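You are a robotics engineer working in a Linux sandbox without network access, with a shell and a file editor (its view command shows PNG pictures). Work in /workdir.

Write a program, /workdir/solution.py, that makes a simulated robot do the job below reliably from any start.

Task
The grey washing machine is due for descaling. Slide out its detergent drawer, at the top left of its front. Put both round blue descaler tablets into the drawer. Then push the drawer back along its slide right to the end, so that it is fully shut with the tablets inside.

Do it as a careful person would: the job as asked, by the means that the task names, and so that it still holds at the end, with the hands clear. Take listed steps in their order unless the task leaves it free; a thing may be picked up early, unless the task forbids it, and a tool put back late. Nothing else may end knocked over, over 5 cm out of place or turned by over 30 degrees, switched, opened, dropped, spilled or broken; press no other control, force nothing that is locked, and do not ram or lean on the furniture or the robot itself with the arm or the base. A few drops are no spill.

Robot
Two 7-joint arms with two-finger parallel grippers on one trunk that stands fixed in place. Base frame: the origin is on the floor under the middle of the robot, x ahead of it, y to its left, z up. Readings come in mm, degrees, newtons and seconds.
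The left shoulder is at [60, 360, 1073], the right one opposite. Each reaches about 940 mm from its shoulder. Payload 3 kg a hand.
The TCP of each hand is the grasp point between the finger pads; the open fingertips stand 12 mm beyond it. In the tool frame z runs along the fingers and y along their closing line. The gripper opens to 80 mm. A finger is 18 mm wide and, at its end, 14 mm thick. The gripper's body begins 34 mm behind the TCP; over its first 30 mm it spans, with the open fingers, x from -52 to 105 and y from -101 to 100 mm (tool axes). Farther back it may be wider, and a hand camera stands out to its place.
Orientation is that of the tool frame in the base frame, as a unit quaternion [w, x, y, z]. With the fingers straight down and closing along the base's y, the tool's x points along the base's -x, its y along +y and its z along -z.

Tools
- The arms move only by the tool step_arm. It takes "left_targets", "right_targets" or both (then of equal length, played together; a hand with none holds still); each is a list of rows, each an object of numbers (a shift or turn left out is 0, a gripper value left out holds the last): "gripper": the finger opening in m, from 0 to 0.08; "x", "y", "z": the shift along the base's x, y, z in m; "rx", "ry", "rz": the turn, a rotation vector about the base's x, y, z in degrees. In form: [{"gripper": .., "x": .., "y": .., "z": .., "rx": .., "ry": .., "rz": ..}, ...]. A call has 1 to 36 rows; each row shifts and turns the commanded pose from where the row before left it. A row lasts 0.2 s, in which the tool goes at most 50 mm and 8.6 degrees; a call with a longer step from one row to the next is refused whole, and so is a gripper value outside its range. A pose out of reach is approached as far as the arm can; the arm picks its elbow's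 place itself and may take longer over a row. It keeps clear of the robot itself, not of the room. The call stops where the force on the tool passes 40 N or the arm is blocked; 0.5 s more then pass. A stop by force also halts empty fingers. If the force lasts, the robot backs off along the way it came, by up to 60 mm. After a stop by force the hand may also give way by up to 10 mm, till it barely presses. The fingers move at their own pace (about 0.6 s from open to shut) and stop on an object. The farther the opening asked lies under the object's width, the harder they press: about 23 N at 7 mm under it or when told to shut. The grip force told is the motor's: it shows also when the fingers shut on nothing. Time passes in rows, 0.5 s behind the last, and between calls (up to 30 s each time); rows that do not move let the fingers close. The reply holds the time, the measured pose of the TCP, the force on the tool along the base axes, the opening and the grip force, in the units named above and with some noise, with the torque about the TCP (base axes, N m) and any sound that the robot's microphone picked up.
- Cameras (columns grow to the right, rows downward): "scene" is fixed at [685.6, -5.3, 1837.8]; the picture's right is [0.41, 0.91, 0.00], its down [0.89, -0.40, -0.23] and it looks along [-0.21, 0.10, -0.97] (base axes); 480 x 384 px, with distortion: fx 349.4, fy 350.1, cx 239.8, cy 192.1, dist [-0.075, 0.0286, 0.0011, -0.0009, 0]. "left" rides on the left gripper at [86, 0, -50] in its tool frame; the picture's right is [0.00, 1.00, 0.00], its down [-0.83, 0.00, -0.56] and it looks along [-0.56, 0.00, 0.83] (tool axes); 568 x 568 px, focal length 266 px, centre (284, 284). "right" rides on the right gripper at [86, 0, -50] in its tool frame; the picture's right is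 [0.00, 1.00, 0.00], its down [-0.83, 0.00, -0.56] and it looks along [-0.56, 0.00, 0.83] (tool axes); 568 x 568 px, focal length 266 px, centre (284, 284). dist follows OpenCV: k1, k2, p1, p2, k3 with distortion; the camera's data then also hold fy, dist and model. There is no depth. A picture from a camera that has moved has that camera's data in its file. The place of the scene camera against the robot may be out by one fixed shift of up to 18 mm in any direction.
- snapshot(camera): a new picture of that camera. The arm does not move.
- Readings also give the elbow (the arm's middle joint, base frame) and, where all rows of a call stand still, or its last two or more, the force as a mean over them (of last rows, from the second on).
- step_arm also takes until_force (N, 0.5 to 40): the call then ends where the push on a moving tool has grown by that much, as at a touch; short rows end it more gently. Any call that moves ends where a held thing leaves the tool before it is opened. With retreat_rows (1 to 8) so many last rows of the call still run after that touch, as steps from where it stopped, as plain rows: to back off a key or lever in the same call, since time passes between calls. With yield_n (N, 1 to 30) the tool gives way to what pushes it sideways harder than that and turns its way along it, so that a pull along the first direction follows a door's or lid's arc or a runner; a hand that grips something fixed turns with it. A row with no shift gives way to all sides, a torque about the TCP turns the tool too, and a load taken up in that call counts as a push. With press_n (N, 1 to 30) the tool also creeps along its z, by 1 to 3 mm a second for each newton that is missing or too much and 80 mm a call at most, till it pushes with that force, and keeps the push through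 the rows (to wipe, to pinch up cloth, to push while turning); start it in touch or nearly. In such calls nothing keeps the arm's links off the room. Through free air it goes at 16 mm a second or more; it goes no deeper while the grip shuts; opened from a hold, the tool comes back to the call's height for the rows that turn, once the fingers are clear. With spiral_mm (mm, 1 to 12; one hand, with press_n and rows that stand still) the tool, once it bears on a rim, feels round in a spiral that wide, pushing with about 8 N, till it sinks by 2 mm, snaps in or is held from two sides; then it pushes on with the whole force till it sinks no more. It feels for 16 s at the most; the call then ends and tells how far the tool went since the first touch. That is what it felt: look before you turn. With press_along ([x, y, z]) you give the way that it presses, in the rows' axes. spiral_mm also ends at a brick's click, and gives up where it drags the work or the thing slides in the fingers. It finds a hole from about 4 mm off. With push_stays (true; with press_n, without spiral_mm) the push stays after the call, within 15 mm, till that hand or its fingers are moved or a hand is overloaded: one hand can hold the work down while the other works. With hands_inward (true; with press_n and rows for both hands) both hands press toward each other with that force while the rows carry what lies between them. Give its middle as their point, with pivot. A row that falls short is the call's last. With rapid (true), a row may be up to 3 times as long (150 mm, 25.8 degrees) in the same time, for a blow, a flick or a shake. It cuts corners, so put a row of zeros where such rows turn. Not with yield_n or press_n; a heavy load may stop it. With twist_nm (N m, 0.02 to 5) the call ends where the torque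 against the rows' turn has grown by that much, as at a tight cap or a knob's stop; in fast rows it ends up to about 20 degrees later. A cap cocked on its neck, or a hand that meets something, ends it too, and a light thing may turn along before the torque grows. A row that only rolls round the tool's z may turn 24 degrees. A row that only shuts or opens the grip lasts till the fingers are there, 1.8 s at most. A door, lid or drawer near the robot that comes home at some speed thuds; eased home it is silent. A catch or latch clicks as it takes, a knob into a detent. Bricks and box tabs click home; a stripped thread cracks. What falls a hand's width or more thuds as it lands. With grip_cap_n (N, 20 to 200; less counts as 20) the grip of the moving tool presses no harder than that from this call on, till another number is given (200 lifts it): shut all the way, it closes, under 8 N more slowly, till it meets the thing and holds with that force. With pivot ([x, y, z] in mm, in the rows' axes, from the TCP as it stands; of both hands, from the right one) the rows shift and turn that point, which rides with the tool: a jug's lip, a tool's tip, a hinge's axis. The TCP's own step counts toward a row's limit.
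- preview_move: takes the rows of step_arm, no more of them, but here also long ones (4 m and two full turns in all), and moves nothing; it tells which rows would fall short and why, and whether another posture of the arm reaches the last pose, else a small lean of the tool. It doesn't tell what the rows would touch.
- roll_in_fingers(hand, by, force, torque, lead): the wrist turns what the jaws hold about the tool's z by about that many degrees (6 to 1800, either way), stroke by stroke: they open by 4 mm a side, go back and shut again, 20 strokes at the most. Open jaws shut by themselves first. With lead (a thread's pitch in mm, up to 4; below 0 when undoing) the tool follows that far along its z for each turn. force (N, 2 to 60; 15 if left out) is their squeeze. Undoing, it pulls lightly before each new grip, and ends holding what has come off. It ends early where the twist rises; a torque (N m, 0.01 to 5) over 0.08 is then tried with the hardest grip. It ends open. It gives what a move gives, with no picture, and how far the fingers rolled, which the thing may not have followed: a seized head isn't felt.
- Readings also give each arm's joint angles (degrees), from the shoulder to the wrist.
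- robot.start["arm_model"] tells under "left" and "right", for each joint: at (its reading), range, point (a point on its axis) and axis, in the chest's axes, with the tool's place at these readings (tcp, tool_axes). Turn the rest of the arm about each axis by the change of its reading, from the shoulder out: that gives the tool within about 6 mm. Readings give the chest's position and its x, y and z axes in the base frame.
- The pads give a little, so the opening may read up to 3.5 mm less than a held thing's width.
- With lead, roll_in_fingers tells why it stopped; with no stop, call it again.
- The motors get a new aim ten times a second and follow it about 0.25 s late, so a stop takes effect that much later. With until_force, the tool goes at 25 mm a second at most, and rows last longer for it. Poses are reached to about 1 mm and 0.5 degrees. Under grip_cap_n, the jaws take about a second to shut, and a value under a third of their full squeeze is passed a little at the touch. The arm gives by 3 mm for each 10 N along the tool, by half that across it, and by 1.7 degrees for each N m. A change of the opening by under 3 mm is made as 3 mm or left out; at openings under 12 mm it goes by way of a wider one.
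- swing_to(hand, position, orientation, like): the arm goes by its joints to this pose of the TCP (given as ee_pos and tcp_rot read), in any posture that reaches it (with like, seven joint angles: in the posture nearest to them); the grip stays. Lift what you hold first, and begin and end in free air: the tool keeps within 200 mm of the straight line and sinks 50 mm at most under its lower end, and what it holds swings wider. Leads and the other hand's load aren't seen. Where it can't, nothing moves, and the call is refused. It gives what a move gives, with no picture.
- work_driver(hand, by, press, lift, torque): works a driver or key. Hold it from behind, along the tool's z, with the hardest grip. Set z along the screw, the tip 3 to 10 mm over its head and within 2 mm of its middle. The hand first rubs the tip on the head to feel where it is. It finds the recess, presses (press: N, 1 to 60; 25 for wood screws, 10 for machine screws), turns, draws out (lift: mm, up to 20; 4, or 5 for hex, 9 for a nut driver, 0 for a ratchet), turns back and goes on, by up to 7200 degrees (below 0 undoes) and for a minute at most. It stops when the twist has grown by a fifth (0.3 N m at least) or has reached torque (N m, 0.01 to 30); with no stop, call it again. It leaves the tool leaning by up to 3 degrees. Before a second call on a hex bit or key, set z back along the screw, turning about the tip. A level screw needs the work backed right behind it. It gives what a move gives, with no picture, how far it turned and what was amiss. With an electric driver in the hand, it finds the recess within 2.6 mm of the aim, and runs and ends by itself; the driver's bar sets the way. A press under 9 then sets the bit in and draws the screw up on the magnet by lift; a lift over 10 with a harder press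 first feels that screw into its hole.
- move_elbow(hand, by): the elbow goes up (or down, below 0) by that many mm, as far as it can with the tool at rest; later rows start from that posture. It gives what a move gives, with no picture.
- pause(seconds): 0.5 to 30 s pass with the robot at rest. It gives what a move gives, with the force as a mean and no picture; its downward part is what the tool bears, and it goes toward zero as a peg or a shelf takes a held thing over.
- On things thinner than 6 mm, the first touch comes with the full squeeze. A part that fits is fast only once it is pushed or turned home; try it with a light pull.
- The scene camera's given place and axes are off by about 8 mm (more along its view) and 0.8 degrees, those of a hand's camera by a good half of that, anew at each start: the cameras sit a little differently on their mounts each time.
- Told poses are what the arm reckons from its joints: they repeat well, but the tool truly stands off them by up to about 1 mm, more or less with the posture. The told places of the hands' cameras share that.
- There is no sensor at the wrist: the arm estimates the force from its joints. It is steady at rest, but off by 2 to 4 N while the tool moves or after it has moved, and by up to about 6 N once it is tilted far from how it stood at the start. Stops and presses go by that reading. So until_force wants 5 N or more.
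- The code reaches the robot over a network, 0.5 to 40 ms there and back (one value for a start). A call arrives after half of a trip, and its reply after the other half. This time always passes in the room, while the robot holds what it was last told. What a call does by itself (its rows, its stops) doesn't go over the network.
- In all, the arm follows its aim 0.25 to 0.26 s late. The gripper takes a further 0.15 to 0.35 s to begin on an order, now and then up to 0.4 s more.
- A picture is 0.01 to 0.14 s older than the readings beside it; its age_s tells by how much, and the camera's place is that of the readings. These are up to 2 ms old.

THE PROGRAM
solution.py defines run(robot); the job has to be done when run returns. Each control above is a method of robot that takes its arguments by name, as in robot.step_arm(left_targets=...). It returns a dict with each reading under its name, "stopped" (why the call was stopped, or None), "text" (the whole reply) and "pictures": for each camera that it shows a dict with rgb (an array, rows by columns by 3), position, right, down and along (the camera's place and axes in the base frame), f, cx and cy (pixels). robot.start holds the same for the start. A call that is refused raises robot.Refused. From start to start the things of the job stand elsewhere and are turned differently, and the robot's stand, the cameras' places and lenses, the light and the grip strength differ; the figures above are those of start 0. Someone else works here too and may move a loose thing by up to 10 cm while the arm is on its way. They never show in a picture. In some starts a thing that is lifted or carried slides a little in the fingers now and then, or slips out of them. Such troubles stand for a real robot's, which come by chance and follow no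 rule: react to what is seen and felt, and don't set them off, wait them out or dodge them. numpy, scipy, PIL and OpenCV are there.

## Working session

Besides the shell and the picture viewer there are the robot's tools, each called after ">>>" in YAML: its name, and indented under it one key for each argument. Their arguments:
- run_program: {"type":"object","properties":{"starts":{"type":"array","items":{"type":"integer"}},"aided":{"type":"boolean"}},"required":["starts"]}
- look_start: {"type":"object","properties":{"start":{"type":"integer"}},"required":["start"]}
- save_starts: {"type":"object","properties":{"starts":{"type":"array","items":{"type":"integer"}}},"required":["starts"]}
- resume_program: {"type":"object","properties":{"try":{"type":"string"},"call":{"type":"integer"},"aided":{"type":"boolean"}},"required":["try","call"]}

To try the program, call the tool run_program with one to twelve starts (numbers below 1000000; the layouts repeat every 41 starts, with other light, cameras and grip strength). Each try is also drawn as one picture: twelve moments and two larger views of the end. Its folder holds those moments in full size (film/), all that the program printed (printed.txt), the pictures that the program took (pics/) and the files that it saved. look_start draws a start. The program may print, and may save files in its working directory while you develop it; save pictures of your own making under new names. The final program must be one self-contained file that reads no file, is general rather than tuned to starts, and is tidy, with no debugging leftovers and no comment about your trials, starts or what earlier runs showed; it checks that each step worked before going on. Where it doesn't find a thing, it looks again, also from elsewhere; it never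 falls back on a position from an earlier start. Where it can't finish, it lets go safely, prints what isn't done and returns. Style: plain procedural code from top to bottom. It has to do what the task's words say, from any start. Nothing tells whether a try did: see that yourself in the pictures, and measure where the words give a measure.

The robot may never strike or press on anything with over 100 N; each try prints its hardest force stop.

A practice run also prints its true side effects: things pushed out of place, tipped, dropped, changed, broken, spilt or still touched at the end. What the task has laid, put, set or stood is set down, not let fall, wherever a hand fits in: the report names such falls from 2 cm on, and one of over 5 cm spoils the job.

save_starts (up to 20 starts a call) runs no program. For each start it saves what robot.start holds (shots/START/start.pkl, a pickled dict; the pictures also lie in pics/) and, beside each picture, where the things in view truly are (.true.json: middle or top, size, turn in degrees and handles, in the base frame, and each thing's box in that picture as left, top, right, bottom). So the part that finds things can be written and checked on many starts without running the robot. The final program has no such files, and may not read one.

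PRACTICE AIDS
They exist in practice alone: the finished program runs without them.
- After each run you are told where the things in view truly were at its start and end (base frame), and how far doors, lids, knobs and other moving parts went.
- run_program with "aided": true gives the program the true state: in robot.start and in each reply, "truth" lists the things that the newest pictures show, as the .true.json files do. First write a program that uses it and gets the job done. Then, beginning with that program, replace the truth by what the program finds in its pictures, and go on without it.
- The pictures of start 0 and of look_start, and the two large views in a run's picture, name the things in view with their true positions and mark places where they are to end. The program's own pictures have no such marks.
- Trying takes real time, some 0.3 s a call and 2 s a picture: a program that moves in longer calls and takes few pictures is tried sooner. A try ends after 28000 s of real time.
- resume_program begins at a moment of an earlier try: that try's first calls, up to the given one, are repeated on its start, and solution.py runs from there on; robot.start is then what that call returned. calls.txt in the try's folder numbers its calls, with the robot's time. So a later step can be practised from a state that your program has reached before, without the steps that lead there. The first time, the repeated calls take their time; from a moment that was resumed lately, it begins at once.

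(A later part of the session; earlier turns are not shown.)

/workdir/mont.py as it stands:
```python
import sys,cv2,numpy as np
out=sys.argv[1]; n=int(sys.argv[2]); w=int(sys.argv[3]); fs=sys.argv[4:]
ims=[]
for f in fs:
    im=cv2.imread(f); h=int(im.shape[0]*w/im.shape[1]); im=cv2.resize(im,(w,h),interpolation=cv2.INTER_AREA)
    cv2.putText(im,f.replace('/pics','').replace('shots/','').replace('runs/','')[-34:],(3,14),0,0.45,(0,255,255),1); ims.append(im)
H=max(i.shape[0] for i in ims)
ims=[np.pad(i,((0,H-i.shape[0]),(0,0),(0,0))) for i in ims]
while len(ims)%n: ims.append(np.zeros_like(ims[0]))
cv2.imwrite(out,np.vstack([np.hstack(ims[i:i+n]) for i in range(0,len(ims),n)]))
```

```bash
cd /workdir; sed -n '/^2[0-9] /,$p' runs/023_start158/trace.txt | grep -v "swing\|route\|take_up" | cut -c1-150 | head -90; ls runs/023_start158/pics | grep png | tr '\n' ' '
```

```text
20 step_ r  [  59.9 -873.9 1080.1] F[-0.2  2.2  0.6] g49.9/0 arm134 j25  
23 step_ r entry [ 165.7 -552.2 1095.5] F[-0.4  1.   1.1] g49.9/0 arm127 j61  
24 step_ r hover [ 173.8 -526.7 1095.5] F[-0.4  1.2  1. ] g49.9/0 arm114 j66  
  [note_tablets 0.0s] frame [915.1 189.1] -44.96 shelf[ 177.  -525.5]0.97 shelf[ 192.4 -410.3]0.96
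26 step_ r touch [ 176.4 -524.3  975.1] F[0.7 0.1 1.6] g49.9/0 arm100 j58  
27 step_ r  [ 176.  -524.1  975.1] F[0.8 0.2 1.7] g30.1/37 arm100 j58  
28 step_ r lifted [ 175.3 -526.4 1001.8] F[ 0.6 -0.6  0.6] g30.1/37 arm113 j59  
29 step_ r clear [ 185.8 -519.3 1012.4] F[-0.2 -0.1  0.3] g30.1/37 arm101 j63  
30 step_ r turned [ 186.4 -518.6 1019.8] F[0.9 0.1 0.4] g30.1/37 arm101 j64  
31 step_ r out [  92.6 -450.7 1019.9] F[ 1.3  0.8 -0.2] g30.1/37 arm142 j64  
32 step_ r down [  87.  -422.9  925.1] F[-0.2 -0.1  0.7] g30.1/37 arm82 j61  
33 step_ r over [  71.6 -288.5  926.2] F[-0.8 -0.2  0. ] g30.1/37 arm93 j42  
34 step_ r above [  94.  -268.   925.3] F[0.2 0.6 0.5] g30.1/37 arm78 j29  
35 step_ r low [  93.8 -268.1  880.1] F[-0.1  0.8  2.9] g30.1/37 arm47 j30  
36 step_ r  [  93.7 -267.7  878.3] F[-0.1  0.6  2.4] g40.3/0 arm47 j30  
37 step_ r above [  93.7 -268.   924.8] F[0.  0.8 0.1] g40.3/0 arm78 j30  
38 step_ r sight [  82.9 -278.5  924.7] F[ 0.   0.8 -0.3] g40.3/0 arm85 j37  
  [note_tablets 0.2s] frame [915.4 189. ] -45.00 machine[  93.8 -268. ]0.96 shelf[ 192.4 -410.3]0.96
  [carry_plans 15.9s] left 8 cost 209 y-4 t-18 l0 > y4 t-4 l10 [-72.4   3.2 775. ]
  [carry_plans 0.4s] right none
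44 step_ l  [-599.1 -267.  1106.2] F[-1.6  0.1  0.3] g49.6/0 arm123 j27  
48 step_ l entry [   2.7 -284.9  960.2] F[-1.  -1.   1.1] g49.6/0 arm185 j61  
49 step_ l hover [  80.8 -273.1  929.9] F[-1.5 -0.8  2.1] g49.6/0 arm109 j39  
  [note_tablets 0.1s] frame [914.9 189.6] -44.92 machine[  91.2 -269.4]0.92 shelf[ 192.4 -410.3]0.96
51 step_ l touch [  90.7 -269.2  880.8] F[-1.9  0.5  1.4] g49.6/0 arm77 j34  
52 step_ l  [  90.7 -269.6  880.8] F[-2.1 -1.3  0.2] g30.1/36 arm77 j34  
53 step_ l lifted [  84.5 -271.5  907.6] F[-1.8 -0.4 -0.5] g30.1/37 arm94 j37  
54 step_ l clear [  79.1 -262.6  913.3] F[-2.5 -1.3 -0.1] g30.1/37 arm102 j39  
55 step_ l turned [  79.1 -262.5  913.4] F[-1.2 -1.2  1.2] g30.1/37 arm102 j39  
56 step_ l out [  79.4 -262.1  913.5] F[-1.5 -1.5  0.1] g30.1/36 arm97 j34  
57 step_ l down [  79.4 -259.9  928.1] F[-0.1 -1.1 -0.3] g29.8/37 arm120 j47  
58 step_ l over [ 55.6 -19.2 927.5] F[-1.3 -1.3 -0.6] g29.8/37 arm128 j13  
59 step_ l above [-72.7  19.1 928. ] F[-2.4 -1.7  0.8] g29.8/37 arm89 j21  
60 step_ l low [-73.   19.4 868.2] F[-1.3 -0.4  0.9] g0.0/27 arm89 j22 stopped in row 14 (left hand): the held thing left the tool; the commanded pose
61 step_ l above [-73.   19.1 926.6] F[-1.3 -0.8  0. ] g0.0/27 arm90 j21  
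62 step_ l sight [ -8.3   0.2 928.4] F[-1.9  0.1  0.4] g0.0/27 arm125 j23  
  [note_tablets 0.0s] frame [914.9 189.7] -44.93 tray[-59.8   1.8]0.93 shelf[ 192.4 -410.3]0.96
  [carry_plans 4.1s] left 2 cost 324 y9 t-45 l0 > y-9 t-3 l1 [-76.  -19.1 783. ]
  [carry_plans 0.4s] right none
  [carry_plans 4.7s] left 8 cost 96 y-3 t-48 l0 > y-1 t-48 l0 [  99.6 -166.7  881. ]
  [carry_plans 9.6s] right 8 cost 90 y-126 t39 l0 > y-175 t39 l0 [  98.2 -298.9  881.3]
68 step_ r  [  59.3 -874.9 1080.3] F[-1.   0.1  1.6] g50.2/0 arm134 j25  
77 step_ r entry [ 121.5 -428.7 1069.2] F[ 0.3 -0.1 -0.4] g50.2/0 arm178 j44  
78 step_ r hover [ 179.5 -428.8 1033. ] F[-1.   0.   0.7] g50.2/0 arm132 j41  
  [note_tablets 0.1s] frame [916.2 188.8] -45.14 shelf[ 193.6 -411.6]0.93 tray[-59.8   1.8]0.93
80 step_ r touch [ 192.2 -413.5  976.8] F[ 0.3 -1.4 -0.1] g50.2/0 arm75 j36  
81 step_ r  [ 191.8 -413.9  976.8] F[-0.2 -1.3  0.1] g30.1/37 arm75 j36  
82 step_ r lifted [ 187.6 -420.4 1000.7] F[-0.1 -0.4 -0.7] g30.1/38 arm99 j38  
83 step_ r clear [ 186.5 -391.7 1017.7] F[ 0.9 -0.6 -0.3] g30.1/37 arm110 j42  
84 step_ r turned [ 186.  -391.9 1028.7] F[ 0.6  0.2 -1.1] g30.1/37 arm109 j47  
85 step_ r out [  79.9 -391.2 1027.6] F[ 0.7 -0.1 -1.4] g29.8/36 arm182 j66  
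86 step_ r down [  77.7 -364.7  900.9] F[ 0.5 -0.8 -1.5] g29.8/35 arm99 j66  
87 step_ r over [  68.6 -303.3  901.9] F[-0.2 -1.9 -1.6] g29.8/35 arm102 j57  
88 step_ r above [  97.2 -298.   900.8] F[ 0.  -0.1 -0.5] g29.8/35 arm95 j54  
89 step_ r low [  99.3 -298.3  886.3] F[ 0.  -0.7 -0.3] g29.8/35 arm79 j53 stopped in row 5 (right hand): the force on the tool changed by as much as 
90 step_ r  [  99.1 -299.3  886.3] F[ 0.1 -0.4 -0.5] g39.7/0 arm79 j54  
91 step_ r above [  97.7 -298.2  900.7] F[ 0.7 -0.7 -1.2] g39.7/0 arm94 j54  
92 step_ r sight [  84.9 -301.2  901.5] F[ 0.8 -0.4 -1.7] g39.7/0 arm97 j56  
  [note_tablets 0.1s] frame [916.  188.9] -45.09 machine[ 101.5 -300.5]0.91 tray[-59.8   1.8]0.93
  [carry_plans 9.6s] left 8 cost 229 y-13 t-23 l0 > y-1 t-6 l3 [-78.9 -23.  783. ]
  [carry_plans 0.4s] right none
98 step_ l  [-599.5 -268.7 1106.7] F[-1.7  0.6  1. ] g50.5/0 arm122 j27  
102 step_ l entry [   2.4 -323.4  976.9] F[-2.1 -0.7  0.2] g50.5/0 arm201 j56  
103 step_ l hover [  82.7 -296.   941.3] F[-2.1 -0.1  0.6] g50.5/0 arm116 j35  
  [note_tablets 0.1s] frame [915.7 189. ] -45.11 machine[  98.1 -298.8]0.94 tray[-59.8   1.8]0.93
105 step_ l touch [  96.6 -298.4  880.1] F[-3.  -2.6  1.1] g50.5/0 arm72 j29  
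106 step_ l  [  96.6 -298.1  879.9] F[-3.  -2.3  1. ] g0.0/25 arm72 j29  
107 step_ l  [  96.6 -298.1  879.9] F[-3.  -2.3  1. ] g50.2/0 arm72 j29  
108 step_ l hover [  81.3 -295.7  941.2] F[-2.3 -0.9  0.1] g50.2/0 arm117 j37  
  [note_tablets 0.1s] frame [915.8 188.7] -45.19 machine[ 183.9 -261.3]0.95 tray[-59.8   1.8]0.93
110 step_ l entry [   2.5 -323.6  976.6] F[-1.3 -0.6  0.5] g50.2/0 arm201 j56  
  [carry_plans 0.0s] left none
  [carry_plans 0.0s] right none
  [carry_plans 0.0s] left none
  [carry_plans 0.0s] right none
  [drag_plans 0.3s] left none
  [drag_plans 0.3s] right none
  [carry_plans 0.0s] left none
  [carry_plans 0.0s] right none
  [carry_plans 0.0s] left none
  [carry_plans 0.0s] right none
  [drag_plans 0.4s] left none
  [drag_plans 0.5s] right none
  [carry_plans 0.0s] left none
  [carry_plans 0.0s] right none
  [carry_plans 0.0s] left none
  [carry_plans 0.0s] right none
  [drag_plans 0.3s] left none
  [drag_plans 0.3s] right none
  [carry_plans 0.0s] left none
000_left.png 000_right.png 000_scene.png 010_left.png 019_left.png 032_right.png 050_right.png 064_left.png 080_left.png 099_right.png 115_right.png 128_left.png 134_left.png 
```

View /workdir/runs/023_start158/film.png

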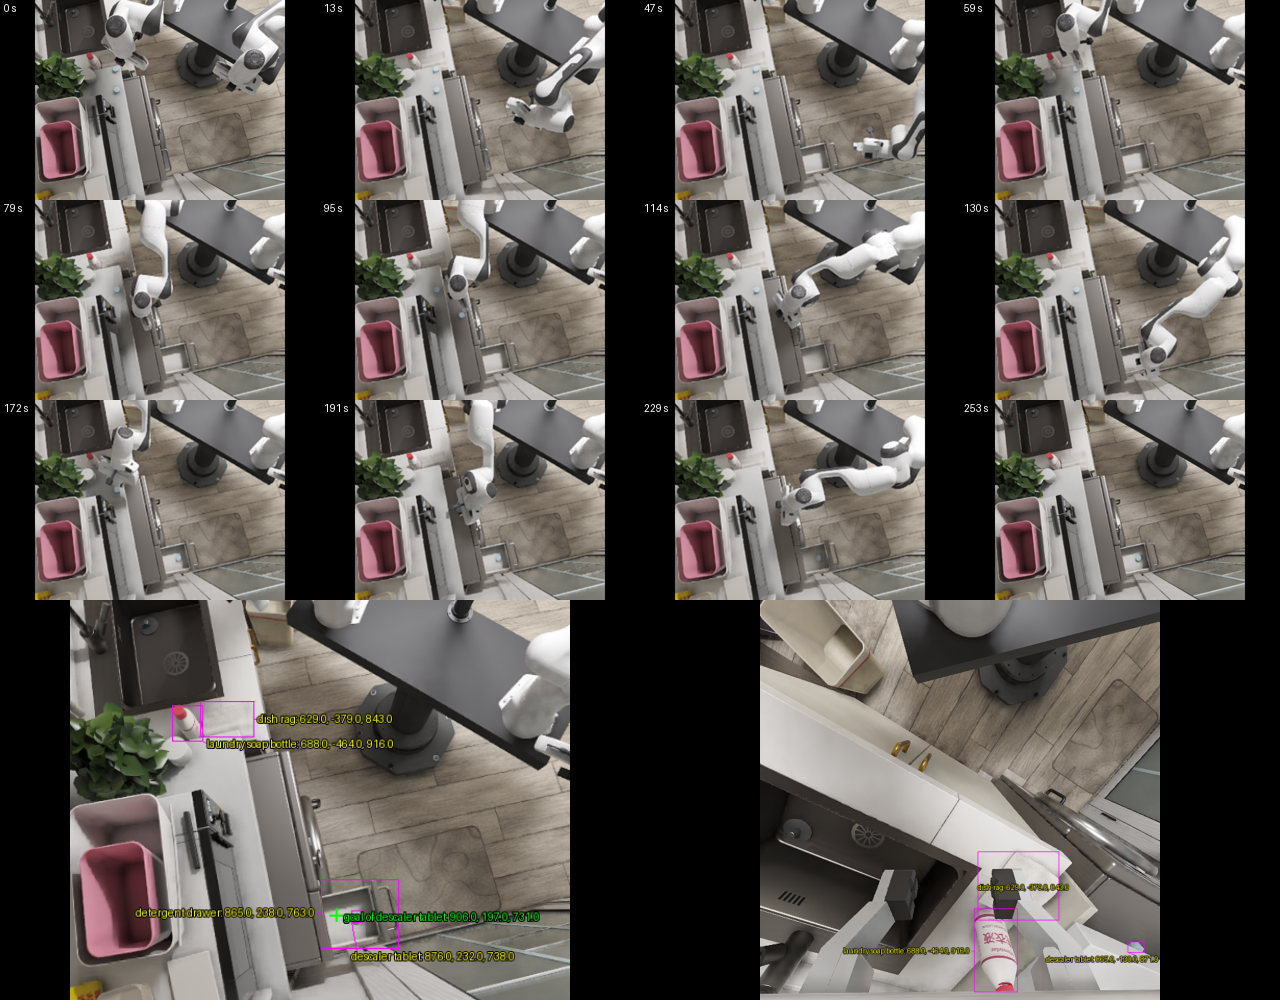

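```bash
cd /workdir; cat > dev/t32.py <<'EOF'
import pickle,glob,sys,numpy as np
for f in sorted(sum([glob.glob(a+'/log.pkl') for a in sys.argv[1:]],[])):
    L=pickle.load(open(f,'rb')); out=[]
    for i,r in enumerate(L):
        if r['tag']=='lifted':
            h=r['hand']; seq=[L[i-1]]; k=i
            while k<len(L) and L[k]['tag']: seq.append(L[k]); k+=1
            seq=seq[:[s['tag'] for s in seq].index('low')+1] if 'low' in [s['tag'] for s in seq] else seq
            g=[s[h+'_finger_gap'] for s in seq]; e=seq[-1]
            ch=' '.join(f"{s['tag']}:{b}" for s,a,b in zip(seq[1:],g,g[1:]) if abs(a-b)>0.05)
            out.append(f"{h[0]} {g[0]} {e['time_s']-seq[0]['time_s']:.0f}s z{e[h+'_ee_pos'][2]:.0f}{'!' if e['stopped'] else ''} {ch}")
    print(f[5:-8],' | '.join(out))
EOF
python dev/t32.py 'runs/01[1-9]*' 'runs/02*'
```

```text
013_start11 l 30.2 14s z881!  | l 30.6 19s z774 low:30.4 | l 30.2 14s z881!  | l 30.6 18s z773 down:30.3
013_start26 r 30.3 24s z761  | r 30.3 20s z777 
013_start32 
014_start41 l 29.8 22s z765 above:29.6 | l 30.3 13s z882!  | l 30.4 18s z786 
014_start49 l 30.2 23s z762  | l 29.6 22s z761 
014_start73 l 30.5 22s z766  | l 30.5 25s z767 turned:30.4 above:29.8
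016_start43 l 30.2 24s z772 down:30.0 | l 30.5 22s z767 
016_start48 l 29.7 12s z881! out:29.9 low:29.7 | r 30.4 21s z766  | l 30.4 19s z763 
016_start55 r 30.4 14s z880!  | l 30.4 16s z764  | r 30.4 15s z880!  | l 30.4 18s z762 
016_start61 r 30.2 13s z880!  | l 30.3 24s z780  | r 30.2 15s z879!  | l 30.3 21s z782 above:30.2
016_start74 l 29.8 22s z763  | r 30.7 14s z880! out:30.4 | l 30.4 19s z762 
016_start82 l 30.0 15s z883!  | l 30.5 17s z761  | l 30.5 21s z763 
022_start100 r 30.2 22s z764  | r 30.4 24s z764 
022_start101 r 30.5 22s z764  | r 30.5 22s z767 
022_start103 l 30.0 14s z886! out:29.6 | l 30.0 20s z782  | r 29.2 13s z886! lifted:29.6 | l 30.4 20s z774 over:30.0
022_start104 r 30.2 24s z763  | r 30.2 13s z879  | r 30.4 18s z763 
022_start105 l 30.0 23s z764  | l 30.0 22s z763 
022_start106 l 30.4 3s z1021 turned:31.5 | l 30.1 22s z766 out:29.9 | l 30.4 22s z766 above:30.2
022_start107 r 30.6 23s z766  | r 30.4 26s z769 
022_start109 r 30.2 13s z880!  | r 30.0 15s z881  | l 30.0 19s z768 
023_start109 l 29.7 13s z880 lifted:29.4 | l 30.0 19s z776 down:29.7 | r 30.2 14s z882  | l 30.0 19s z777 
023_start123 l 30.0 23s z762  | l 30.2 13s z881  | l 30.2 18s z766 
023_start125 l 30.4 21s z788  | r 30.4 14s z880  | l 30.4 18s z773 
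023_start131 l 30.3 22s z762 clear:29.9 | l 30.3 14s z881  | l 30.3 18s z766 down:29.9 over:29.6
023_start143 r 30.1 14s z880  | l 30.1 20s z772  | r 30.1 12s z879  | l 30.1 17s z781 
023_start158 r 30.1 14s z880  | l 30.1 15s z868! down:29.8 low:0.0 | r 30.1 12s z886! out:29.8
```

```bash
cd /workdir; grep -n -A16 " touch " runs/022_start106/trace.txt | head -42 | grep -v "swing\|route" | cut -c1-260; grep -n "carry_plans\| low \|REFUSED" runs/023_start125/trace.txt | cut -c1-150; grep -B12 -A3 "low .*886" runs/022_start103/trace.txt | cut -c1-110 | grep -v swing
```

```text
41:28 step_ l touch [ 172.7 -464.7  975.4] F[0.5 2.2 1.7] g49.8/0 arm98 j36  
42-29 step_ l  [ 172.7 -465.   975.7] F[0.1 1.7 1.6] g30.4/22 arm99 j36  
43-30 step_ l lifted [ 169.9 -463.5 1002.2] F[ 0.7  1.7 -0.1] g30.4/22 arm99 j35  
44-31 step_ l clear [ 185.5 -493.5 1020.6] F[0.3 2.3 0. ] g30.4/22 arm112 j24  
45-32 step_ l turned [ 186.8 -494.7 1020.7] F[ 0.3  1.7 -0.3] g31.5/0 arm111 j23  
46-  [note_tablets 0.2s] frame [773.5 189.4] -45.26 shelf[ 207.9 -363.8]0.94
47-  [carry_plans 6.9s] left 8 cost 135 y34 t-35 l0 > y-13 t12 l0 [-57.9  13.6 766. ]
48-  [carry_plans 0.4s] right none
49-34 step_ l  [ 186.6 -494.8 1020.6] F[ 0.3  1.6 -0.2] g50.4/0 arm111 j23  
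53-  [take_up 26.4s] from actual posture: 33 planned 33
54-37 step_ l entry [ 157.4 -339.8 1026.7] F[0.5 3.3 1.4] g50.4/0 arm86 j60  
55-38 step_ l hover [ 199.6 -368.6 1001.8] F[1.3 1.6 1.8] g50.4/0 arm71 j47  
56-  [note_tablets 0.0s] frame [773.8 188.9] -45.29 shelf[ 203.8 -367.9]0.85
57:40 step_ l touch [ 203.4 -368.8  977. ] F[1.8 1.8 2.3] g50.4/0 arm69 j46  
58-41 step_ l  [ 203.4 -368.8  977.1] F[1.8 1.8 2.2] g30.1/22 arm69 j46  
59-42 step_ l lifted [ 195.2 -373.  1001.4] F[1.1 1.8 1.2] g30.1/22 arm78 j49  
60-43 step_ l clear [ 186.1 -401.8 1019.6] F[1.7 2.1 0.7] g30.1/22 arm106 j50  
61-44 step_ l turned [ 186.1 -402.4 1022.8] F[1.7 1.8 0.3] g30.1/22 arm106 j50  
62-45 step_ l out [  91.3 -401.7 1022.8] F[-0.3  1.6 -0.3] g29.9/22 arm75 j28  
63-46 step_ l down [  85.4 -297.5  911.3] F[-1.1  1.5  0.3] g29.9/22 arm60 j54  
64-47 step_ l over [ 62.  -10.8 910.9] F[1.1 1.1 0.3] g29.9/22 arm76 j32  
65-48 step_ l above [-58.   14.4 910.6] F[0.1 1.3 0.8] g29.9/22 arm92 j52  
66-49 step_ l low [-57.7  13.9 766. ] F[-0.2  1.3  1.4] g29.9/22 arm23 j44  
67-50 step_ l  [-57.7  13.9 765.9] F[-0.3  1.4  1.5] g39.8/0 arm23 j44  
68-51 step_ l above [-58.3  14.4 910.8] F[-0.4  0.6 -1.1] g39.8/0 arm92 j52  
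69-52 step_ l sight [  2.7   1.8 911.6] F[-0.3  1.   0.5] g39.8/0 arm112 j43  
70-  [note_tablets 0.1s] frame [774.  188.7] -45.32 tray[-75.3  18.2]0.96
71-  [look_plans 0.1s] left 8 cost 15 y-10 t-16 l0 > y-10 t-16 l0 [ 151.  -429.7 1102. ]
72-  [look_plans 0.1s] right 8 cost 17 y22 t-7 l0 > y22 t-7 l0 [ 180.9 -451.8 1090.6]
73-54 step_ l  [  2.5   1.7 911.9] F[0.1 0.8 0.8] g79.8/0 arm113 j43  
--
88:63 step_ l touch [ 185.8 -494.9  975.2] F[-0.2  1.8  0.6] g49.9/0 arm97 j33  
89-64 step_ l  [ 185.9 -494.8  975.1] F[-0.   1.8  0.5] g30.4/22 arm96 j33  
90-65 step_ l lifted [ 182.1 -494.2 1002.1] F[0.3 1.3 0.7] g30.4/22 arm121 j32  
91-66 step_ l clear [ 185.9 -476.6 1017. ] F[1.1 1.8 0.2] g30.4/22 arm105 j30  
92-67 step_ l turned [ 186.1 -477.3 1038.4] F[-0.1  1.   1.3] g30.4/22 arm107 j25  
93-68 step_ l out [  75.3 -450.  1036.2] F[1.7 0.6 0.7] g30.4/22 arm154 j65  
94-69 step_ l down [  77.3 -360.7  900.2] F[ 0.7  0.9 -0.3] g30.4/22 arm78 j65  
95-70 step_ l over [ 85.6 -48.5 901.1] F[1.3 1.1 0.9] g30.4/22 arm71 j42  
10:REFUSED swing_to it found no way there; nothing moved
46:  [carry_plans 4.8s] left 8 cost 133 y-43 t-36 l0 > y-3 t8 l-1 [-67.8   0.9 764. ]
47:  [carry_plans 13.9s] right 8 cost 190 y21 t-14 l0 > y10 t-0 l12 [-69.1  -5.6 775. ]
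68:  [carry_plans 1.2s] left none
69:  [carry_plans 4.8s] right 2 cost 287 y-47 t-3 l0 > y3 t-2 l12 [-78.7   3.3 776. ]
70:  [carry_plans 0.7s] left none
71:  [carry_plans 3.1s] right 1 cost 165 y-51 t-4 l0 > y25 t-4 l0 [  89.6 -225.1  878.9]
77:REFUSED swing_to it found no way there; nothing moved
94:  [carry_plans 6.7s] left 8 cost 145 y21 t-9 l0 > y-7 t9 l-0 [-63.7   1.8 764. ]
95:  [carry_plans 9.5s] right 8 cost 191 y-59 t4 l0 > y-0 t-0 l14 [-77.7 -13.1 779. ]
119:83 step_ l low [-63.6   1.6 788.2] F[ 1.6 -0.1  1.6] g30.4/24 arm36 j23  
125:  [carry_plans 5.5s] left 8 cost 171 y-17 t-20 l0 > y-3 t12 l-1 [-53.7 -15.8 766. ]
126:  [carry_plans 7.6s] right 8 cost 244 y-13 t-18 l0 > y-6 t-14 l2 [-58.1 -22.4 784. ]
127:  [carry_plans 5.4s] left 8 cost 87 y-25 t-29 l0 > y-20 t-29 l0 [  99.4 -186.4  881.1]
128:  [carry_plans 6.8s] right 8 cost 83 y-20 t-18 l0 > y-19 t-18 l0 [  97.3 -202.9  880.5]
131:REFUSED swing_to it found no way there; nothing moved
152:108 step_ r low [  97.5 -201.9  880.3] F[-1.5  0.9  2.5] g30.4/24 arm62 j45  
157:  [carry_plans 11.0s] left 8 cost 165 y-4 t-12 l0 > y-10 t10 l-0 [-40.6  -0.6 777. ]
158:  [carry_plans 11.3s] right 8 cost 207 y14 t-23 l0 > y8 t-3 l12 [-51.7  -8.9 777. ]
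181:132 step_ l low [-47.7 -23.  772.9] F[-0.5  0.8  3.4] g30.4/23 arm37 j23  
190:REFUSED swing_to it found no way there; nothing moved
91 step_ r entry [ 234.5 -493.  1029.2] F[-0.5  0.4  0.1] g50.0/0 arm107 j52  
92 step_ r hover [ 236.6 -453.6 1002.1] F[ 0.8  0.2 -1. ] g50.0/0 arm100 j46  
  [note_tablets 0.0s] frame [913.4 261.6] -44.81 shelf[ 240.5 -453.6]0.87 tray[-85.    8.3]0.92
94 step_ r touch [ 238.2 -452.9  977.1] F[ 0.1 -0.4  1.6] g50.0/0 arm83 j45  
95 step_ r  [ 238.1 -452.9  977. ] F[ 0.2 -0.4  1.7] g29.2/42 arm82 j45  
96 step_ r lifted [ 231.5 -455.6 1001.9] F[ 1.  -2.  -0.9] g29.6/43 arm103 j46  
97 step_ r clear [ 185.7 -456.2 1011.1] F[-0.1 -0.4 -0.4] g29.6/43 arm122 j48  
98 step_ r turned [ 186.2 -456.5 1011.6] F[-0.1 -0.1 -0.7] g29.6/43 arm122 j48  
99 step_ r out [  91.1 -450.  1012. ] F[ 0.5 -0.2  0.1] g29.6/43 arm109 j47  
100 step_ r down [  82.6 -409.3  934.9] F[-0.9  0.8 -1.3] g29.6/43 arm111 j40  
101 step_ r over [  65.3 -324.4  935.8] F[-1.2  0.2 -0.4] g29.6/43 arm133 j32  
102 step_ r above [  95.4 -284.1  935.4] F[-1.5 -1.3 -0.1] g29.6/43 arm113 j28  
103 step_ r low [  96.6 -284.6  886. ] F[ 0.1 -0.6  0.2] g29.6/43 arm86 j24 stopped in row 13 (right hand): th
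104 step_ r  [  96.7 -284.6  886. ] F[-0.4 -0.9 -1. ] g39.6/0 arm87 j24  
105 step_ r above [  97.  -284.4  935.3] F[ 0.1 -0.5  0.6] g39.6/0 arm110 j27  
106 step_ r sight [  80.1 -304.8  935.1] F[-0.9 -1.6  0.5] g39.6/0 arm126 j30  
```

```bash
cd /workdir; sed -n '112,124p' runs/023_start125/trace.txt | cut -c1-200; python - <<'EOF'
import pickle
L=pickle.load(open('runs/023_start125/log.pkl','rb'))
print(L[82]['text']); print(L[81]['left_joint angles'])
L=pickle.load(open('runs/022_start106/log.pkl','rb'))
print(L[31]['text'][:900])
L=pickle.load(open('runs/023_start158/log.pkl','rb'))
print(L[59]['text'][:700])
EOF
```

```text
76 step_ l lifted [ 211.7 -422.7 1002.8] F[ 1.1  0.8 -1.8] g30.4/24 arm60 j34  
77 step_ l clear [ 186.1 -391.6 1004.1] F[ 1.6 -1.6  0.2] g30.4/24 arm45 j50  
78 step_ l turned [ 186.  -393.3 1019.5] F[ 0.8  0.3 -0.6] g30.4/25 arm46 j48  
79 step_ l out [ 108.3 -392.3 1020.4] F[ 2.  -0.2 -1.2] g30.4/24 arm64 j56  
80 step_ l down [ 101.3 -317.7  950.6] F[ 1.3 -2.5  0.4] g30.4/24 arm35 j72  
81 step_ l over [ 76.8 -34.7 950.7] F[ 1.2 -1.8  1.5] g30.4/24 arm50 j51  
82 step_ l above [-63.7   2.1 950.4] F[2.5 1.1 2.2] g30.4/24 arm69 j24  
83 step_ l low [-63.6   1.6 788.2] F[ 1.6 -0.1  1.6] g30.4/24 arm36 j23  
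84 step_ l  [-63.9   2.2 761.8] F[ 1.7 -0.9  1.9] g30.4/24 arm28 j24  
85 step_ l  [-64.4   2.  761.6] F[ 0.6 -0.7  1.5] g40.3/0 arm28 j24  
86 step_ l above [-63.4   1.7 951. ] F[ 0.4 -0.6 -0.1] g40.3/0 arm71 j24  
87 step_ l sight [  6.9 -16.7 949.7] F[0.1 1.  1.6] g40.3/0 arm58 j37  
  [note_tablets 0.0s] frame [512.3 378.7] 0.17 tray[-74.6   1.8]0.95 shelf[ 275.2 -472.1]0.95
time_s: 183.0
left_ee_pos: [448.4, 380.0, 788.2]
left_tcp_rot: [-0.075, 0.06, 0.995, 0.003]
left_contact_force: [1.6, -0.1, 1.6]
left_torque: [0.0, 0.16, 0.07]
left_finger_gap: 30.4
left_grip_force: 24.0
left_joint angles: [-12.1, 14.7, 7.9, 151.3, -9.0, 22.9, -2.6]
left_elbow: [218.0, 381.9, 1358.2]
right_ee_pos: [340.2, -471.0, 1079.9]
right_tcp_rot: [-0.111, 0.108, 0.987, 0.042]
right_contact_force: [-1.4, 3.1, 0.5]
right_torque: [-0.33, -0.04, 0.11]
right_finger_gap: 80.0
right_grip_force: 0.1
right_joint angles: [-4.2, -37.9, -15.9, 149.3, -7.1, 81.1, -1.2]
right_elbow: [-73.1, -373.1, 1370.9]
left joints allow a turn about the tool's z of: [240.0, -170.0]
chest position: [-0.0, 0.1, 1072.8]
chest axes: [[1.0, 0.0, 0.0], [0.0, 1.0, 0.0], [0.0, 0.0, 1.0]]
[-13.0, -12.0, 10.7, 149.8, 1.0, 51.0, -10.3]
time_s: 59.5
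left_ee_pos: [553.3, -291.4, 1020.7]
left_tcp_rot: [0.089, 0.568, 0.815, -0.064]
left_contact_force: [1.4, 1.0, -0.3]
left_torque: [-0.23, 0.21, 0.03]
left_finger_gap: 31.5
left_grip_force: 0.3
left_joint angles: [51.6, 50.2, 0.8, 53.1, 3.7, 64.9, -18.9]
left_elbow: [243.0, 128.1, 1212.0]
right_ee_pos: [205.1, -472.5, 1191.1]
right_tcp_rot: [-0.149, 0.034, 0.988, 0.015]
right_contact_force: [0.3, -1.6, -1.0]
right_torque: [0.37, 0.19, -0.05]
right_finger_gap: 80.0
right_grip_force: 0.0
right_joint angles: [-9.5, -59.8, -11.4, 144.5, -12.6, 111.8, -12.8]
right_elbow: [-171.9, -338.0, 1302.0]
left joints allow a turn about the tool's z of: [200.0, -140.0]
chest position: [-0.2, 0.1, 1072.9]
chest axes: [[1.0, 0.0, 0.0], [0.0, 1.0, 0.0], [0.0, 0.0, 1.0]]
time_s: 130.1
left_ee_pos: [876.9, 254.9, 868.2]
left_tcp_rot: [0.089, 0.375, 0.923, 0.0]
left_contact_force: [-1.2, 0.7, 0.9]
left_torque: [-0.05, -0.25, 0.21]
left_finger_gap: 0.0
left_grip_force: 26.7
left_joint angles: [3.1, 63.0, 7.2, 52.1, -4.4, 55.4, -36.1]
left_elbow: [378.1, 331.9, 1144.1]
right_ee_pos: [339.2, -471.7, 1080.3]
right_tcp_rot: [-0.112, 0.109, 0.987, 0.045]
right_contact_force: [-0.7, 0.4, 0.7]
right_torque: [0.05, -0.3, 0.08]
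right_finger_gap: 40.3
right_grip_force: 0.0
right_joint angles: [-4.4, -38.0, -15.9, 149.3, -6.9, 81.2, -1.4]
right_elbow: [-72.9, -372.1, 1371.0]
left joints allow a turn about the tool's z of: [180.0, -170.0]
chest position: [-0.2, 0.0, 1072.9
```

```bash
cd /workdir; sed -n '51,61p;85,90p' runs/023_start158/calls.txt | cut -c1-120; cat > solution.py <<'EOF'
def run(robot):
    for hand in ("left", "right"):
        if 20 < robot.start[hand + "_finger_gap"] < 35:
            robot.snapshot(camera=hand)
EOF
```

```text
51 113.8 s step_arm
52 115.5 s step_arm
53 117.0 s step_arm
54 117.8 s step_arm
55 118.5 s step_arm
56 119.3 s step_arm
57 120.8 s step_arm
58 124.6 s step_arm
59 126.9 s step_arm
60 130.1 s step_arm
61 131.3 s step_arm
85 183.2 s step_arm
86 185.7 s step_arm
87 187.0 s step_arm
88 187.9 s step_arm
89 189.7 s step_arm
90 190.9 s step_arm
```

>>> resume_program:
  try: "023_start158"
  call: 53

```text
start 158: the program ran to its end; ended at 117 s after 1 calls; force stops 0; side effects: descaler is still touched; picture: runs/024_start158/film.png
truly, at the start (base frame, mm): detergent drawer middle [978.0, 125.0, 763.0], slid to 0.0 (shut 0.0, open 164.0); descaler tablet middle [761.0, -237.0, 966.0], turned -56.0 degrees; descaler tablet middle [669.0, -308.0, 966.0], turned -50.0 degrees; microwave time dial middle [865.0, -169.0, 1108.0], turned to 0.0 degrees (shut 0.0, open 300.0); microwave start button middle [858.0, -188.0, 1048.0], slid to -0.0 (shut 0.0, open 3.0); bag clip jaw middle [942.0, -158.0, 1232.0], turned to -0.0 degrees (shut 0.0, open 120.0); bag clip middle [943.0, -158.0, 1225.0], turned -133.0 degrees; microwave stop button middle [884.0, -162.0, 1048.0], slid to -0.0 (shut 0.0, open 3.0); microwave door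 release button middle [868.0, -172.0, 1005.0], slid to -0.0 (shut 0.0, open 10.0); air freshener pot middle [781.0, -399.0, 990.0], turned -135.0 degrees; pothos plant middle [869.0, -461.0, 1116.0], turned -135.0 degrees; white storage tub middle [1062.0, -188.0, 1289.0], turned -137.0 degrees; laundry soap bottle middle [688.0, -464.0, 916.0], turned -125.0 degrees; dish rag middle [629.0, -379.0, 843.0], its own corners [[629.0, -333.0, 837.0], [522.0, -378.0, 838.0], [630.0, -479.0, 837.0], [721.0, -393.0, 838.0]], 75% lying open; microwave door middle [1034.0, -27.0, 1098.0], turned to 0.0 degrees (shut 0.0, open 88.0); pink strainer tub middle [1090.0, -163.0, 1302.0], turned -137.0 degrees
truly, at the end (base frame, mm): detergent drawer middle [865.0, 238.0, 763.0], slid to 160.2 (shut 0.0, open 164.0); descaler tablet middle [761.0, -237.0, 966.0], turned -56.0 degrees; inside of the detergent drawer top [906.0, 197.0, 731.0], turned -135.0 degrees; descaler tablet middle [787.0, -65.0, 899.0], turned -55.0 degrees; washing machine programme dial middle [800.0, 51.0, 792.0], turned to 0.0 degrees (shut 0.0, open 250.0); microwave door release button middle [868.0, -172.0, 1005.0], slid to -0.0 (shut 0.0, open 10.0); washing machine start button middle [767.0, -3.0, 742.0], slid to -0.0 (shut 0.0, open 3.0); microwave stop button middle [884.0, -162.0, 1048.0], slid to -0.0 (shut 0.0, open 3.0); microwave time dial middle [865.0, -169.0, 1108.0], turned to 0.0 degrees (shut 0.0, open 300.0); microwave door middle [1034.0, -27.0, 1098.0], turned to 0.0 degrees (shut 0.0, open 88.0); air freshener pot middle [781.0, -399.0, 990.0], turned -135.0 degrees; dish rag middle [629.0, -379.0, 843.0], its own corners [[629.0, -333.0, 837.0], [522.0, -378.0, 838.0], [630.0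, -479.0, 837.0], [721.0, -393.0, 838.0]], 75% lying open; bag clip middle [943.0, -158.0, 1225.0], turned -133.0 degrees; bag clip jaw middle [942.0, -158.0, 1232.0], turned to -0.0 degrees (shut 0.0, open 120.0); laundry soap bottle middle [688.0, -464.0, 916.0], turned -125.0 degrees; pothos plant middle [869.0, -461.0, 1116.0], turned -135.0 degrees
truly, parts that move: detergent drawer slides from 0 (shut) to 164 (open) mm: 0 at the start, 0 to 160.2 on the way, 160.2 at the end; microwave time dial turns from 0 (shut) to 300 (open) degrees: 0 at the start, 0 to 0 on the way, 0 at the end; microwave start button slides from 0 (shut) to 3 (open) mm: -0 at the start, -0 to -0 on the way, -0 at the end; bag clip jaw turns from 0 (shut) to 120 (open) degrees: -0 at the start, -0 to -0 on the way, -0 at the end; microwave stop button slides from 0 (shut) to 3 (open) mm: -0 at the start, -0 to -0 on the way, -0 at the end; microwave door release button slides from 0 (shut) to 10 (open) mm: -0 at the start, -0 to -0 on the way, -0 at the end; microwave door turns from 0 (shut) to 88 (open) degrees: 0 at the start, 0 to 0 on the way, 0 at the end; washing machine programme dial turns from 0 (shut) to 250 (open) degrees: 0 at the start, 0 to 0 on the way, 0 at the end
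```

>>> resume_program:
  try: "023_start158"
  call: 58

```text
start 158: the program ran to its end; ended at 125 s after 1 calls; force stops 0; side effects: descaler is still touched; picture: runs/025_start158/film.png
truly, at the start (base frame, mm): detergent drawer middle [978.0, 125.0, 763.0], slid to 0.0 (shut 0.0, open 164.0); descaler tablet middle [761.0, -237.0, 966.0], turned -56.0 degrees; descaler tablet middle [669.0, -308.0, 966.0], turned -50.0 degrees; microwave time dial middle [865.0, -169.0, 1108.0], turned to 0.0 degrees (shut 0.0, open 300.0); microwave start button middle [858.0, -188.0, 1048.0], slid to -0.0 (shut 0.0, open 3.0); bag clip jaw middle [942.0, -158.0, 1232.0], turned to -0.0 degrees (shut 0.0, open 120.0); bag clip middle [943.0, -158.0, 1225.0], turned -133.0 degrees; microwave stop button middle [884.0, -162.0, 1048.0], slid to -0.0 (shut 0.0, open 3.0); microwave door release button middle [868.0, -172.0, 1005.0], slid to -0.0 (shut 0.0, open 10.0); air freshener pot middle [781.0, -399.0, 990.0], turned -135.0 degrees; pothos plant middle [869.0, -461.0, 1116.0], turned -135.0 degrees; white storage tub middle [1062.0, -188.0, 1289.0], turned -137.0 degrees; laundry soap bottle middle [688.0, -464.0, 916.0], turned -125.0 degrees; dish rag middle [629.0, -379.0, 843.0], its own corners [[629.0, -333.0, 837.0], [522.0, -378.0, 838.0], [630.0, -479.0, 837.0], [721.0, -393.0, 838.0]], 75% lying open; microwave door middle [1034.0, -27.0, 1098.0], turned to 0.0 degrees (shut 0.0, open 88.0); pink strainer tub middle [1090.0, -163.0, 1302.0], turned -137.0 degrees
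truly, at the end (base frame, mm): detergent drawer middle [865.0, 238.0, 763.0], slid to 160.2 (shut 0.0, open 164.0); descaler tablet middle [761.0, -237.0, 966.0], turned -56.0 degrees; descaler tablet middle [948.0, 135.0, 919.0], turned -70.0 degrees; washing machine power button middle [859.0, 89.0, 742.0], slid to -0.0 (shut 0.0, open 3.0); washing machine programme dial middle [800.0, 51.0, 792.0], turned to 0.0 degrees (shut 0.0, open 250.0); microwave door middle [1034.0, -27.0, 1098.0], turned to 0.0 degrees (shut 0.0, open 88.0); washing machine start button middle [767.0, -3.0, 742.0], slid to -0.0 (shut 0.0, open 3.0); microwave door release button middle [868.0, -172.0, 1005.0], slid to -0.0 (shut 0.0, open 10.0); microwave stop button middle [884.0, -162.0, 1048.0], slid to -0.0 (shut 0.0, open 3.0); microwave time dial middle [865.0, -169.0, 1108.0], turned to 0.0 degrees (shut 0.0, open 300.0); plastic chopping board middle [1248.0, 53.0, 1108.0], turned -135.0 degrees; dish rag middle [629.0, -379.0, 843.0], its own corners [[629.0, -333.0, 837.0], [522.0, -378.0, 838.0], [630.0, -479.0, 837.0], [721.0, -393.0, 838.0]], 75% lying open; laundry soap bottle middle [688.0, -464.0, 916.0], turned -125.0 degrees; tub lid middle [1168.0, 9.0, 1226.0], turned -132.0 degrees; bag clip middle [943.0, -158.0, 1225.0], turned -133.0 degrees; bag clip jaw middle [942.0, -158.0, 1232.0], turned to -0.0 degrees (shut 0.0, open 120.0)
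truly, parts that move: detergent drawer slides from 0 (shut) to 164 (open) mm: 0 at the start, 0 to 160.2 on the way, 160.2 at the end; microwave time dial turns from 0 (shut) to 300 (open) degrees: 0 at the start, 0 to 0 on the way, 0 at the end; microwave start button slides from 0 (shut) to 3 (open) mm: -0 at the start, -0 to -0 on the way, -0 at the end; bag clip jaw turns from 0 (shut) to 120 (open) degrees: -0 at the start, -0 to -0 on the way, -0 at the end; microwave stop button slides from 0 (shut) to 3 (open) mm: -0 at the start, -0 to -0 on the way, -0 at the end; microwave door release button slides from 0 (shut) to 10 (open) mm: -0 at the start, -0 to -0 on the way, -0 at the end; microwave door turns from 0 (shut) to 88 (open) degrees: 0 at the start, 0 to 0 on the way, 0 at the end; washing machine programme dial turns from 0 (shut) to 250 (open) degrees: 0 at the start, 0 to 0 on the way, 0 at the end
```

>>> resume_program:
  try: "023_start158"
  call: 82

```text
start 158: the program ran to its end; ended at 184 s after 2 calls; force stops 0; side effects: descaler is still touched; descaler is still touched; picture: runs/026_start158/film.png
truly, at the start (base frame, mm): detergent drawer middle [978.0, 125.0, 763.0], slid to 0.0 (shut 0.0, open 164.0); descaler tablet middle [761.0, -237.0, 966.0], turned -56.0 degrees; descaler tablet middle [669.0, -308.0, 966.0], turned -50.0 degrees; microwave time dial middle [865.0, -169.0, 1108.0], turned to 0.0 degrees (shut 0.0, open 300.0); microwave start button middle [858.0, -188.0, 1048.0], slid to -0.0 (shut 0.0, open 3.0); bag clip jaw middle [942.0, -158.0, 1232.0], turned to -0.0 degrees (shut 0.0, open 120.0); bag clip middle [943.0, -158.0, 1225.0], turned -133.0 degrees; microwave stop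 button middle [884.0, -162.0, 1048.0], slid to -0.0 (shut 0.0, open 3.0); microwave door release button middle [868.0, -172.0, 1005.0], slid to -0.0 (shut 0.0, open 10.0); air freshener pot middle [781.0, -399.0, 990.0], turned -135.0 degrees; pothos plant middle [869.0, -461.0, 1116.0], turned -135.0 degrees; white storage tub middle [1062.0, -188.0, 1289.0], turned -137.0 degrees; laundry soap bottle middle [688.0, -464.0, 916.0], turned -125.0 degrees; dish rag middle [629.0, -379.0, 843.0], its own corners [[629.0, -333.0, 837.0], [522.0, -378.0, 838.0], [630.0, -479.0, 837.0], [721.0, -393.0, 838.0]], 75% lying open; microwave door middle [1034.0, -27.0, 1098.0], turned to 0.0 degrees (shut 0.0, open 88.0); pink strainer tub middle [1090.0, -163.0, 1302.0], turned -137.0 degrees
truly, at the end (base frame, mm): detergent drawer middle [865.0, 238.0, 763.0], slid to 160.2 (shut 0.0, open 164.0); descaler tablet middle [753.0, -240.0, 991.0], turned -56.0 degrees; inside of the detergent drawer top [906.0, 197.0, 731.0], turned -135.0 degrees; descaler tablet middle [297.0, 418.0, 1094.0], turned -30.0 degrees; microwave start button middle [858.0, -188.0, 1048.0], slid to -0.0 (shut 0.0, open 3.0); microwave door release button middle [868.0, -172.0, 1005.0], slid to -0.0 (shut 0.0, open 10.0); microwave stop button middle [884.0, -162.0, 1048.0], slid to -0.0 (shut 0.0, open 3.0); air freshener pot middle [781.0, -399.0, 990.0], turned -135.0 degrees; microwave time dial middle [865.0, -169.0, 1108.0], turned to 0.0 degrees (shut 0.0, open 300.0); dish rag middle [629.0, -379.0, 843.0], its own corners [[629.0, -333.0, 837.0], [522.0, -378.0, 838.0], [630.0, -479.0, 837.0], [721.0, -393.0, 838.0]], 75% lying open; pothos plant middle [869.0, -461.0, 1116.0], turned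 -135.0 degrees; laundry soap bottle middle [688.0, -464.0, 916.0], turned -125.0 degrees; bag clip middle [943.0, -158.0, 1225.0], turned -133.0 degrees; bag clip jaw middle [942.0, -158.0, 1232.0], turned to -0.0 degrees (shut 0.0, open 120.0); washing machine start button middle [767.0, -3.0, 742.0], slid to -0.0 (shut 0.0, open 3.0); washing machine programme dial middle [800.0, 51.0, 792.0], turned to 0.0 degrees (shut 0.0, open 250.0)
truly, parts that move: detergent drawer slides from 0 (shut) to 164 (open) mm: 0 at the start, 0 to 160.2 on the way, 160.2 at the end; microwave time dial turns from 0 (shut) to 300 (open) degrees: 0 at the start, 0 to 0 on the way, 0 at the end; microwave start button slides from 0 (shut) to 3 (open) mm: -0 at the start, -0 to -0 on the way, -0 at the end; bag clip jaw turns from 0 (shut) to 120 (open) degrees: -0 at the start, -0 to -0 on the way, -0 at the end; microwave stop button slides from 0 (shut) to 3 (open) mm: -0 at the start, -0 to -0 on the way, -0 at the end; microwave door release button slides from 0 (shut) to 10 (open) mm: -0 at the start, -0 to -0 on the way, -0 at the end; microwave door turns from 0 (shut) to 88 (open) degrees: 0 at the start, 0 to 0 on the way, 0 at the end; washing machine programme dial turns from 0 (shut) to 250 (open) degrees: 0 at the start, 0 to 0 on the way, 0 at the end
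```

>>> resume_program:
  try: "023_start158"
  call: 87

```text
start 158: the program ran to its end; ended at 193 s after 2 calls; force stops 0; side effects: descaler is still touched; descaler is still touched; picture: runs/027_start158/film.png
truly, at the start (base frame, mm): detergent drawer middle [978.0, 125.0, 763.0], slid to 0.0 (shut 0.0, open 164.0); descaler tablet middle [761.0, -237.0, 966.0], turned -56.0 degrees; descaler tablet middle [669.0, -308.0, 966.0], turned -50.0 degrees; microwave time dial middle [865.0, -169.0, 1108.0], turned to 0.0 degrees (shut 0.0, open 300.0); microwave start button middle [858.0, -188.0, 1048.0], slid to -0.0 (shut 0.0, open 3.0); bag clip jaw middle [942.0, -158.0, 1232.0], turned to -0.0 degrees (shut 0.0, open 120.0); bag clip middle [943.0, -158.0, 1225.0], turned -133.0 degrees; microwave stop button middle [884.0, -162.0, 1048.0], slid to -0.0 (shut 0.0, open 3.0); microwave door release button middle [868.0, -172.0, 1005.0], slid to -0.0 (shut 0.0, open 10.0); air freshener pot middle [781.0, -399.0, 990.0], turned -135.0 degrees; pothos plant middle [869.0, -461.0, 1116.0], turned -135.0 degrees; white storage tub middle [1062.0, -188.0, 1289.0], turned -137.0 degrees; laundry soap bottle middle [688.0, -464.0, 916.0], turned -125.0 degrees; dish rag middle [629.0, -379.0, 843.0], its own corners [[629.0, -333.0, 837.0], [522.0, -378.0, 838.0], [630.0, -479.0, 837.0], [721.0, -393.0, 838.0]], 75% lying open; microwave door middle [1034.0, -27.0, 1098.0], turned to 0.0 degrees (shut 0.0, open 88.0); pink strainer tub middle [1090.0, -163.0, 1302.0], turned -137.0 degrees
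truly, at the end (base frame, mm): detergent drawer middle [865.0, 238.0, 763.0], slid to 160.2 (shut 0.0, open 164.0); descaler tablet middle [752.0, -75.0, 888.0], turned -104.0 degrees; inside of the detergent drawer top [906.0, 197.0, 731.0], turned -135.0 degrees; descaler tablet middle [297.0, 418.0, 1094.0], turned -30.0 degrees; washing machine programme dial middle [800.0, 51.0, 792.0], turned to 0.0 degrees (shut 0.0, open 250.0); washing machine start button middle [767.0, -3.0, 742.0], slid to -0.0 (shut 0.0, open 3.0); microwave door release button middle [868.0, -172.0, 1005.0], slid to -0.0 (shut 0.0, open 10.0); microwave stop button middle [884.0, -162.0, 1048.0], slid to -0.0 (shut 0.0, open 3.0); washing machine power button middle [859.0, 89.0, 742.0], slid to -0.0 (shut 0.0, open 3.0); microwave time dial middle [865.0, -169.0, 1108.0], turned to 0.0 degrees (shut 0.0, open 300.0); dish rag middle [629.0, -379.0, 843.0], its own corners [[629.0, -333.0, 837.0], [522.0, -378.0, 838.0], [630.0, -479.0, 837.0], [721.0, -393.0, 838.0]], 75% lying open; air freshener pot middle [781.0, -399.0, 990.0], turned -135.0 degrees; microwave door middle [1034.0, -27.0, 1098.0], turned to 0.0 degrees (shut 0.0, open 88.0); bag clip middle [943.0, -158.0, 1225.0], turned -133.0 degrees; bag clip jaw middle [942.0, -158.0, 1232.0], turned to -0.0 degrees (shut 0.0, open 120.0); laundry soap bottle middle [688.0, -464.0, 916.0], turned -125.0 degrees
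truly, parts that move: detergent drawer slides from 0 (shut) to 164 (open) mm: 0 at the start, 0 to 160.2 on the way, 160.2 at the end; microwave time dial turns from 0 (shut) to 300 (open) degrees: 0 at the start, 0 to 0 on the way, 0 at the end; microwave start button slides from 0 (shut) to 3 (open) mm: -0 at the start, -0 to -0 on the way, -0 at the end; bag clip jaw turns from 0 (shut) to 120 (open) degrees: -0 at the start, -0 to -0 on the way, -0 at the end; microwave stop button slides from 0 (shut) to 3 (open) mm: -0 at the start, -0 to -0 on the way, -0 at the end; microwave door release button slides from 0 (shut) to 10 (open) mm: -0 at the start, -0 to -0 on the way, -0 at the end; microwave door turns from 0 (shut) to 88 (open) degrees: 0 at the start, 0 to 0 on the way, 0 at the end; washing machine start button slides from 0 (shut) to 3 (open) mm: -0 at the start, -0 to -0 on the way, -0 at the end
```

```bash
cd /workdir; ls runs/02[4-7]*/pics | tr '\n' ' '; python mont.py v/m158.png 3 568 $(ls runs/02[4-7]*/pics/*.png | grep -v "scene\|/000_")
```

```text
runs/024_start158/pics: 070_left.json 070_left.png  runs/025_start158/pics: 078_left.json 078_left.png  runs/026_start158/pics: 107_left.json 107_left.png 108_right.json 108_right.png  runs/027_start158/pics: 115_left.json 115_left.png 116_right.json 116_right.png 
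```

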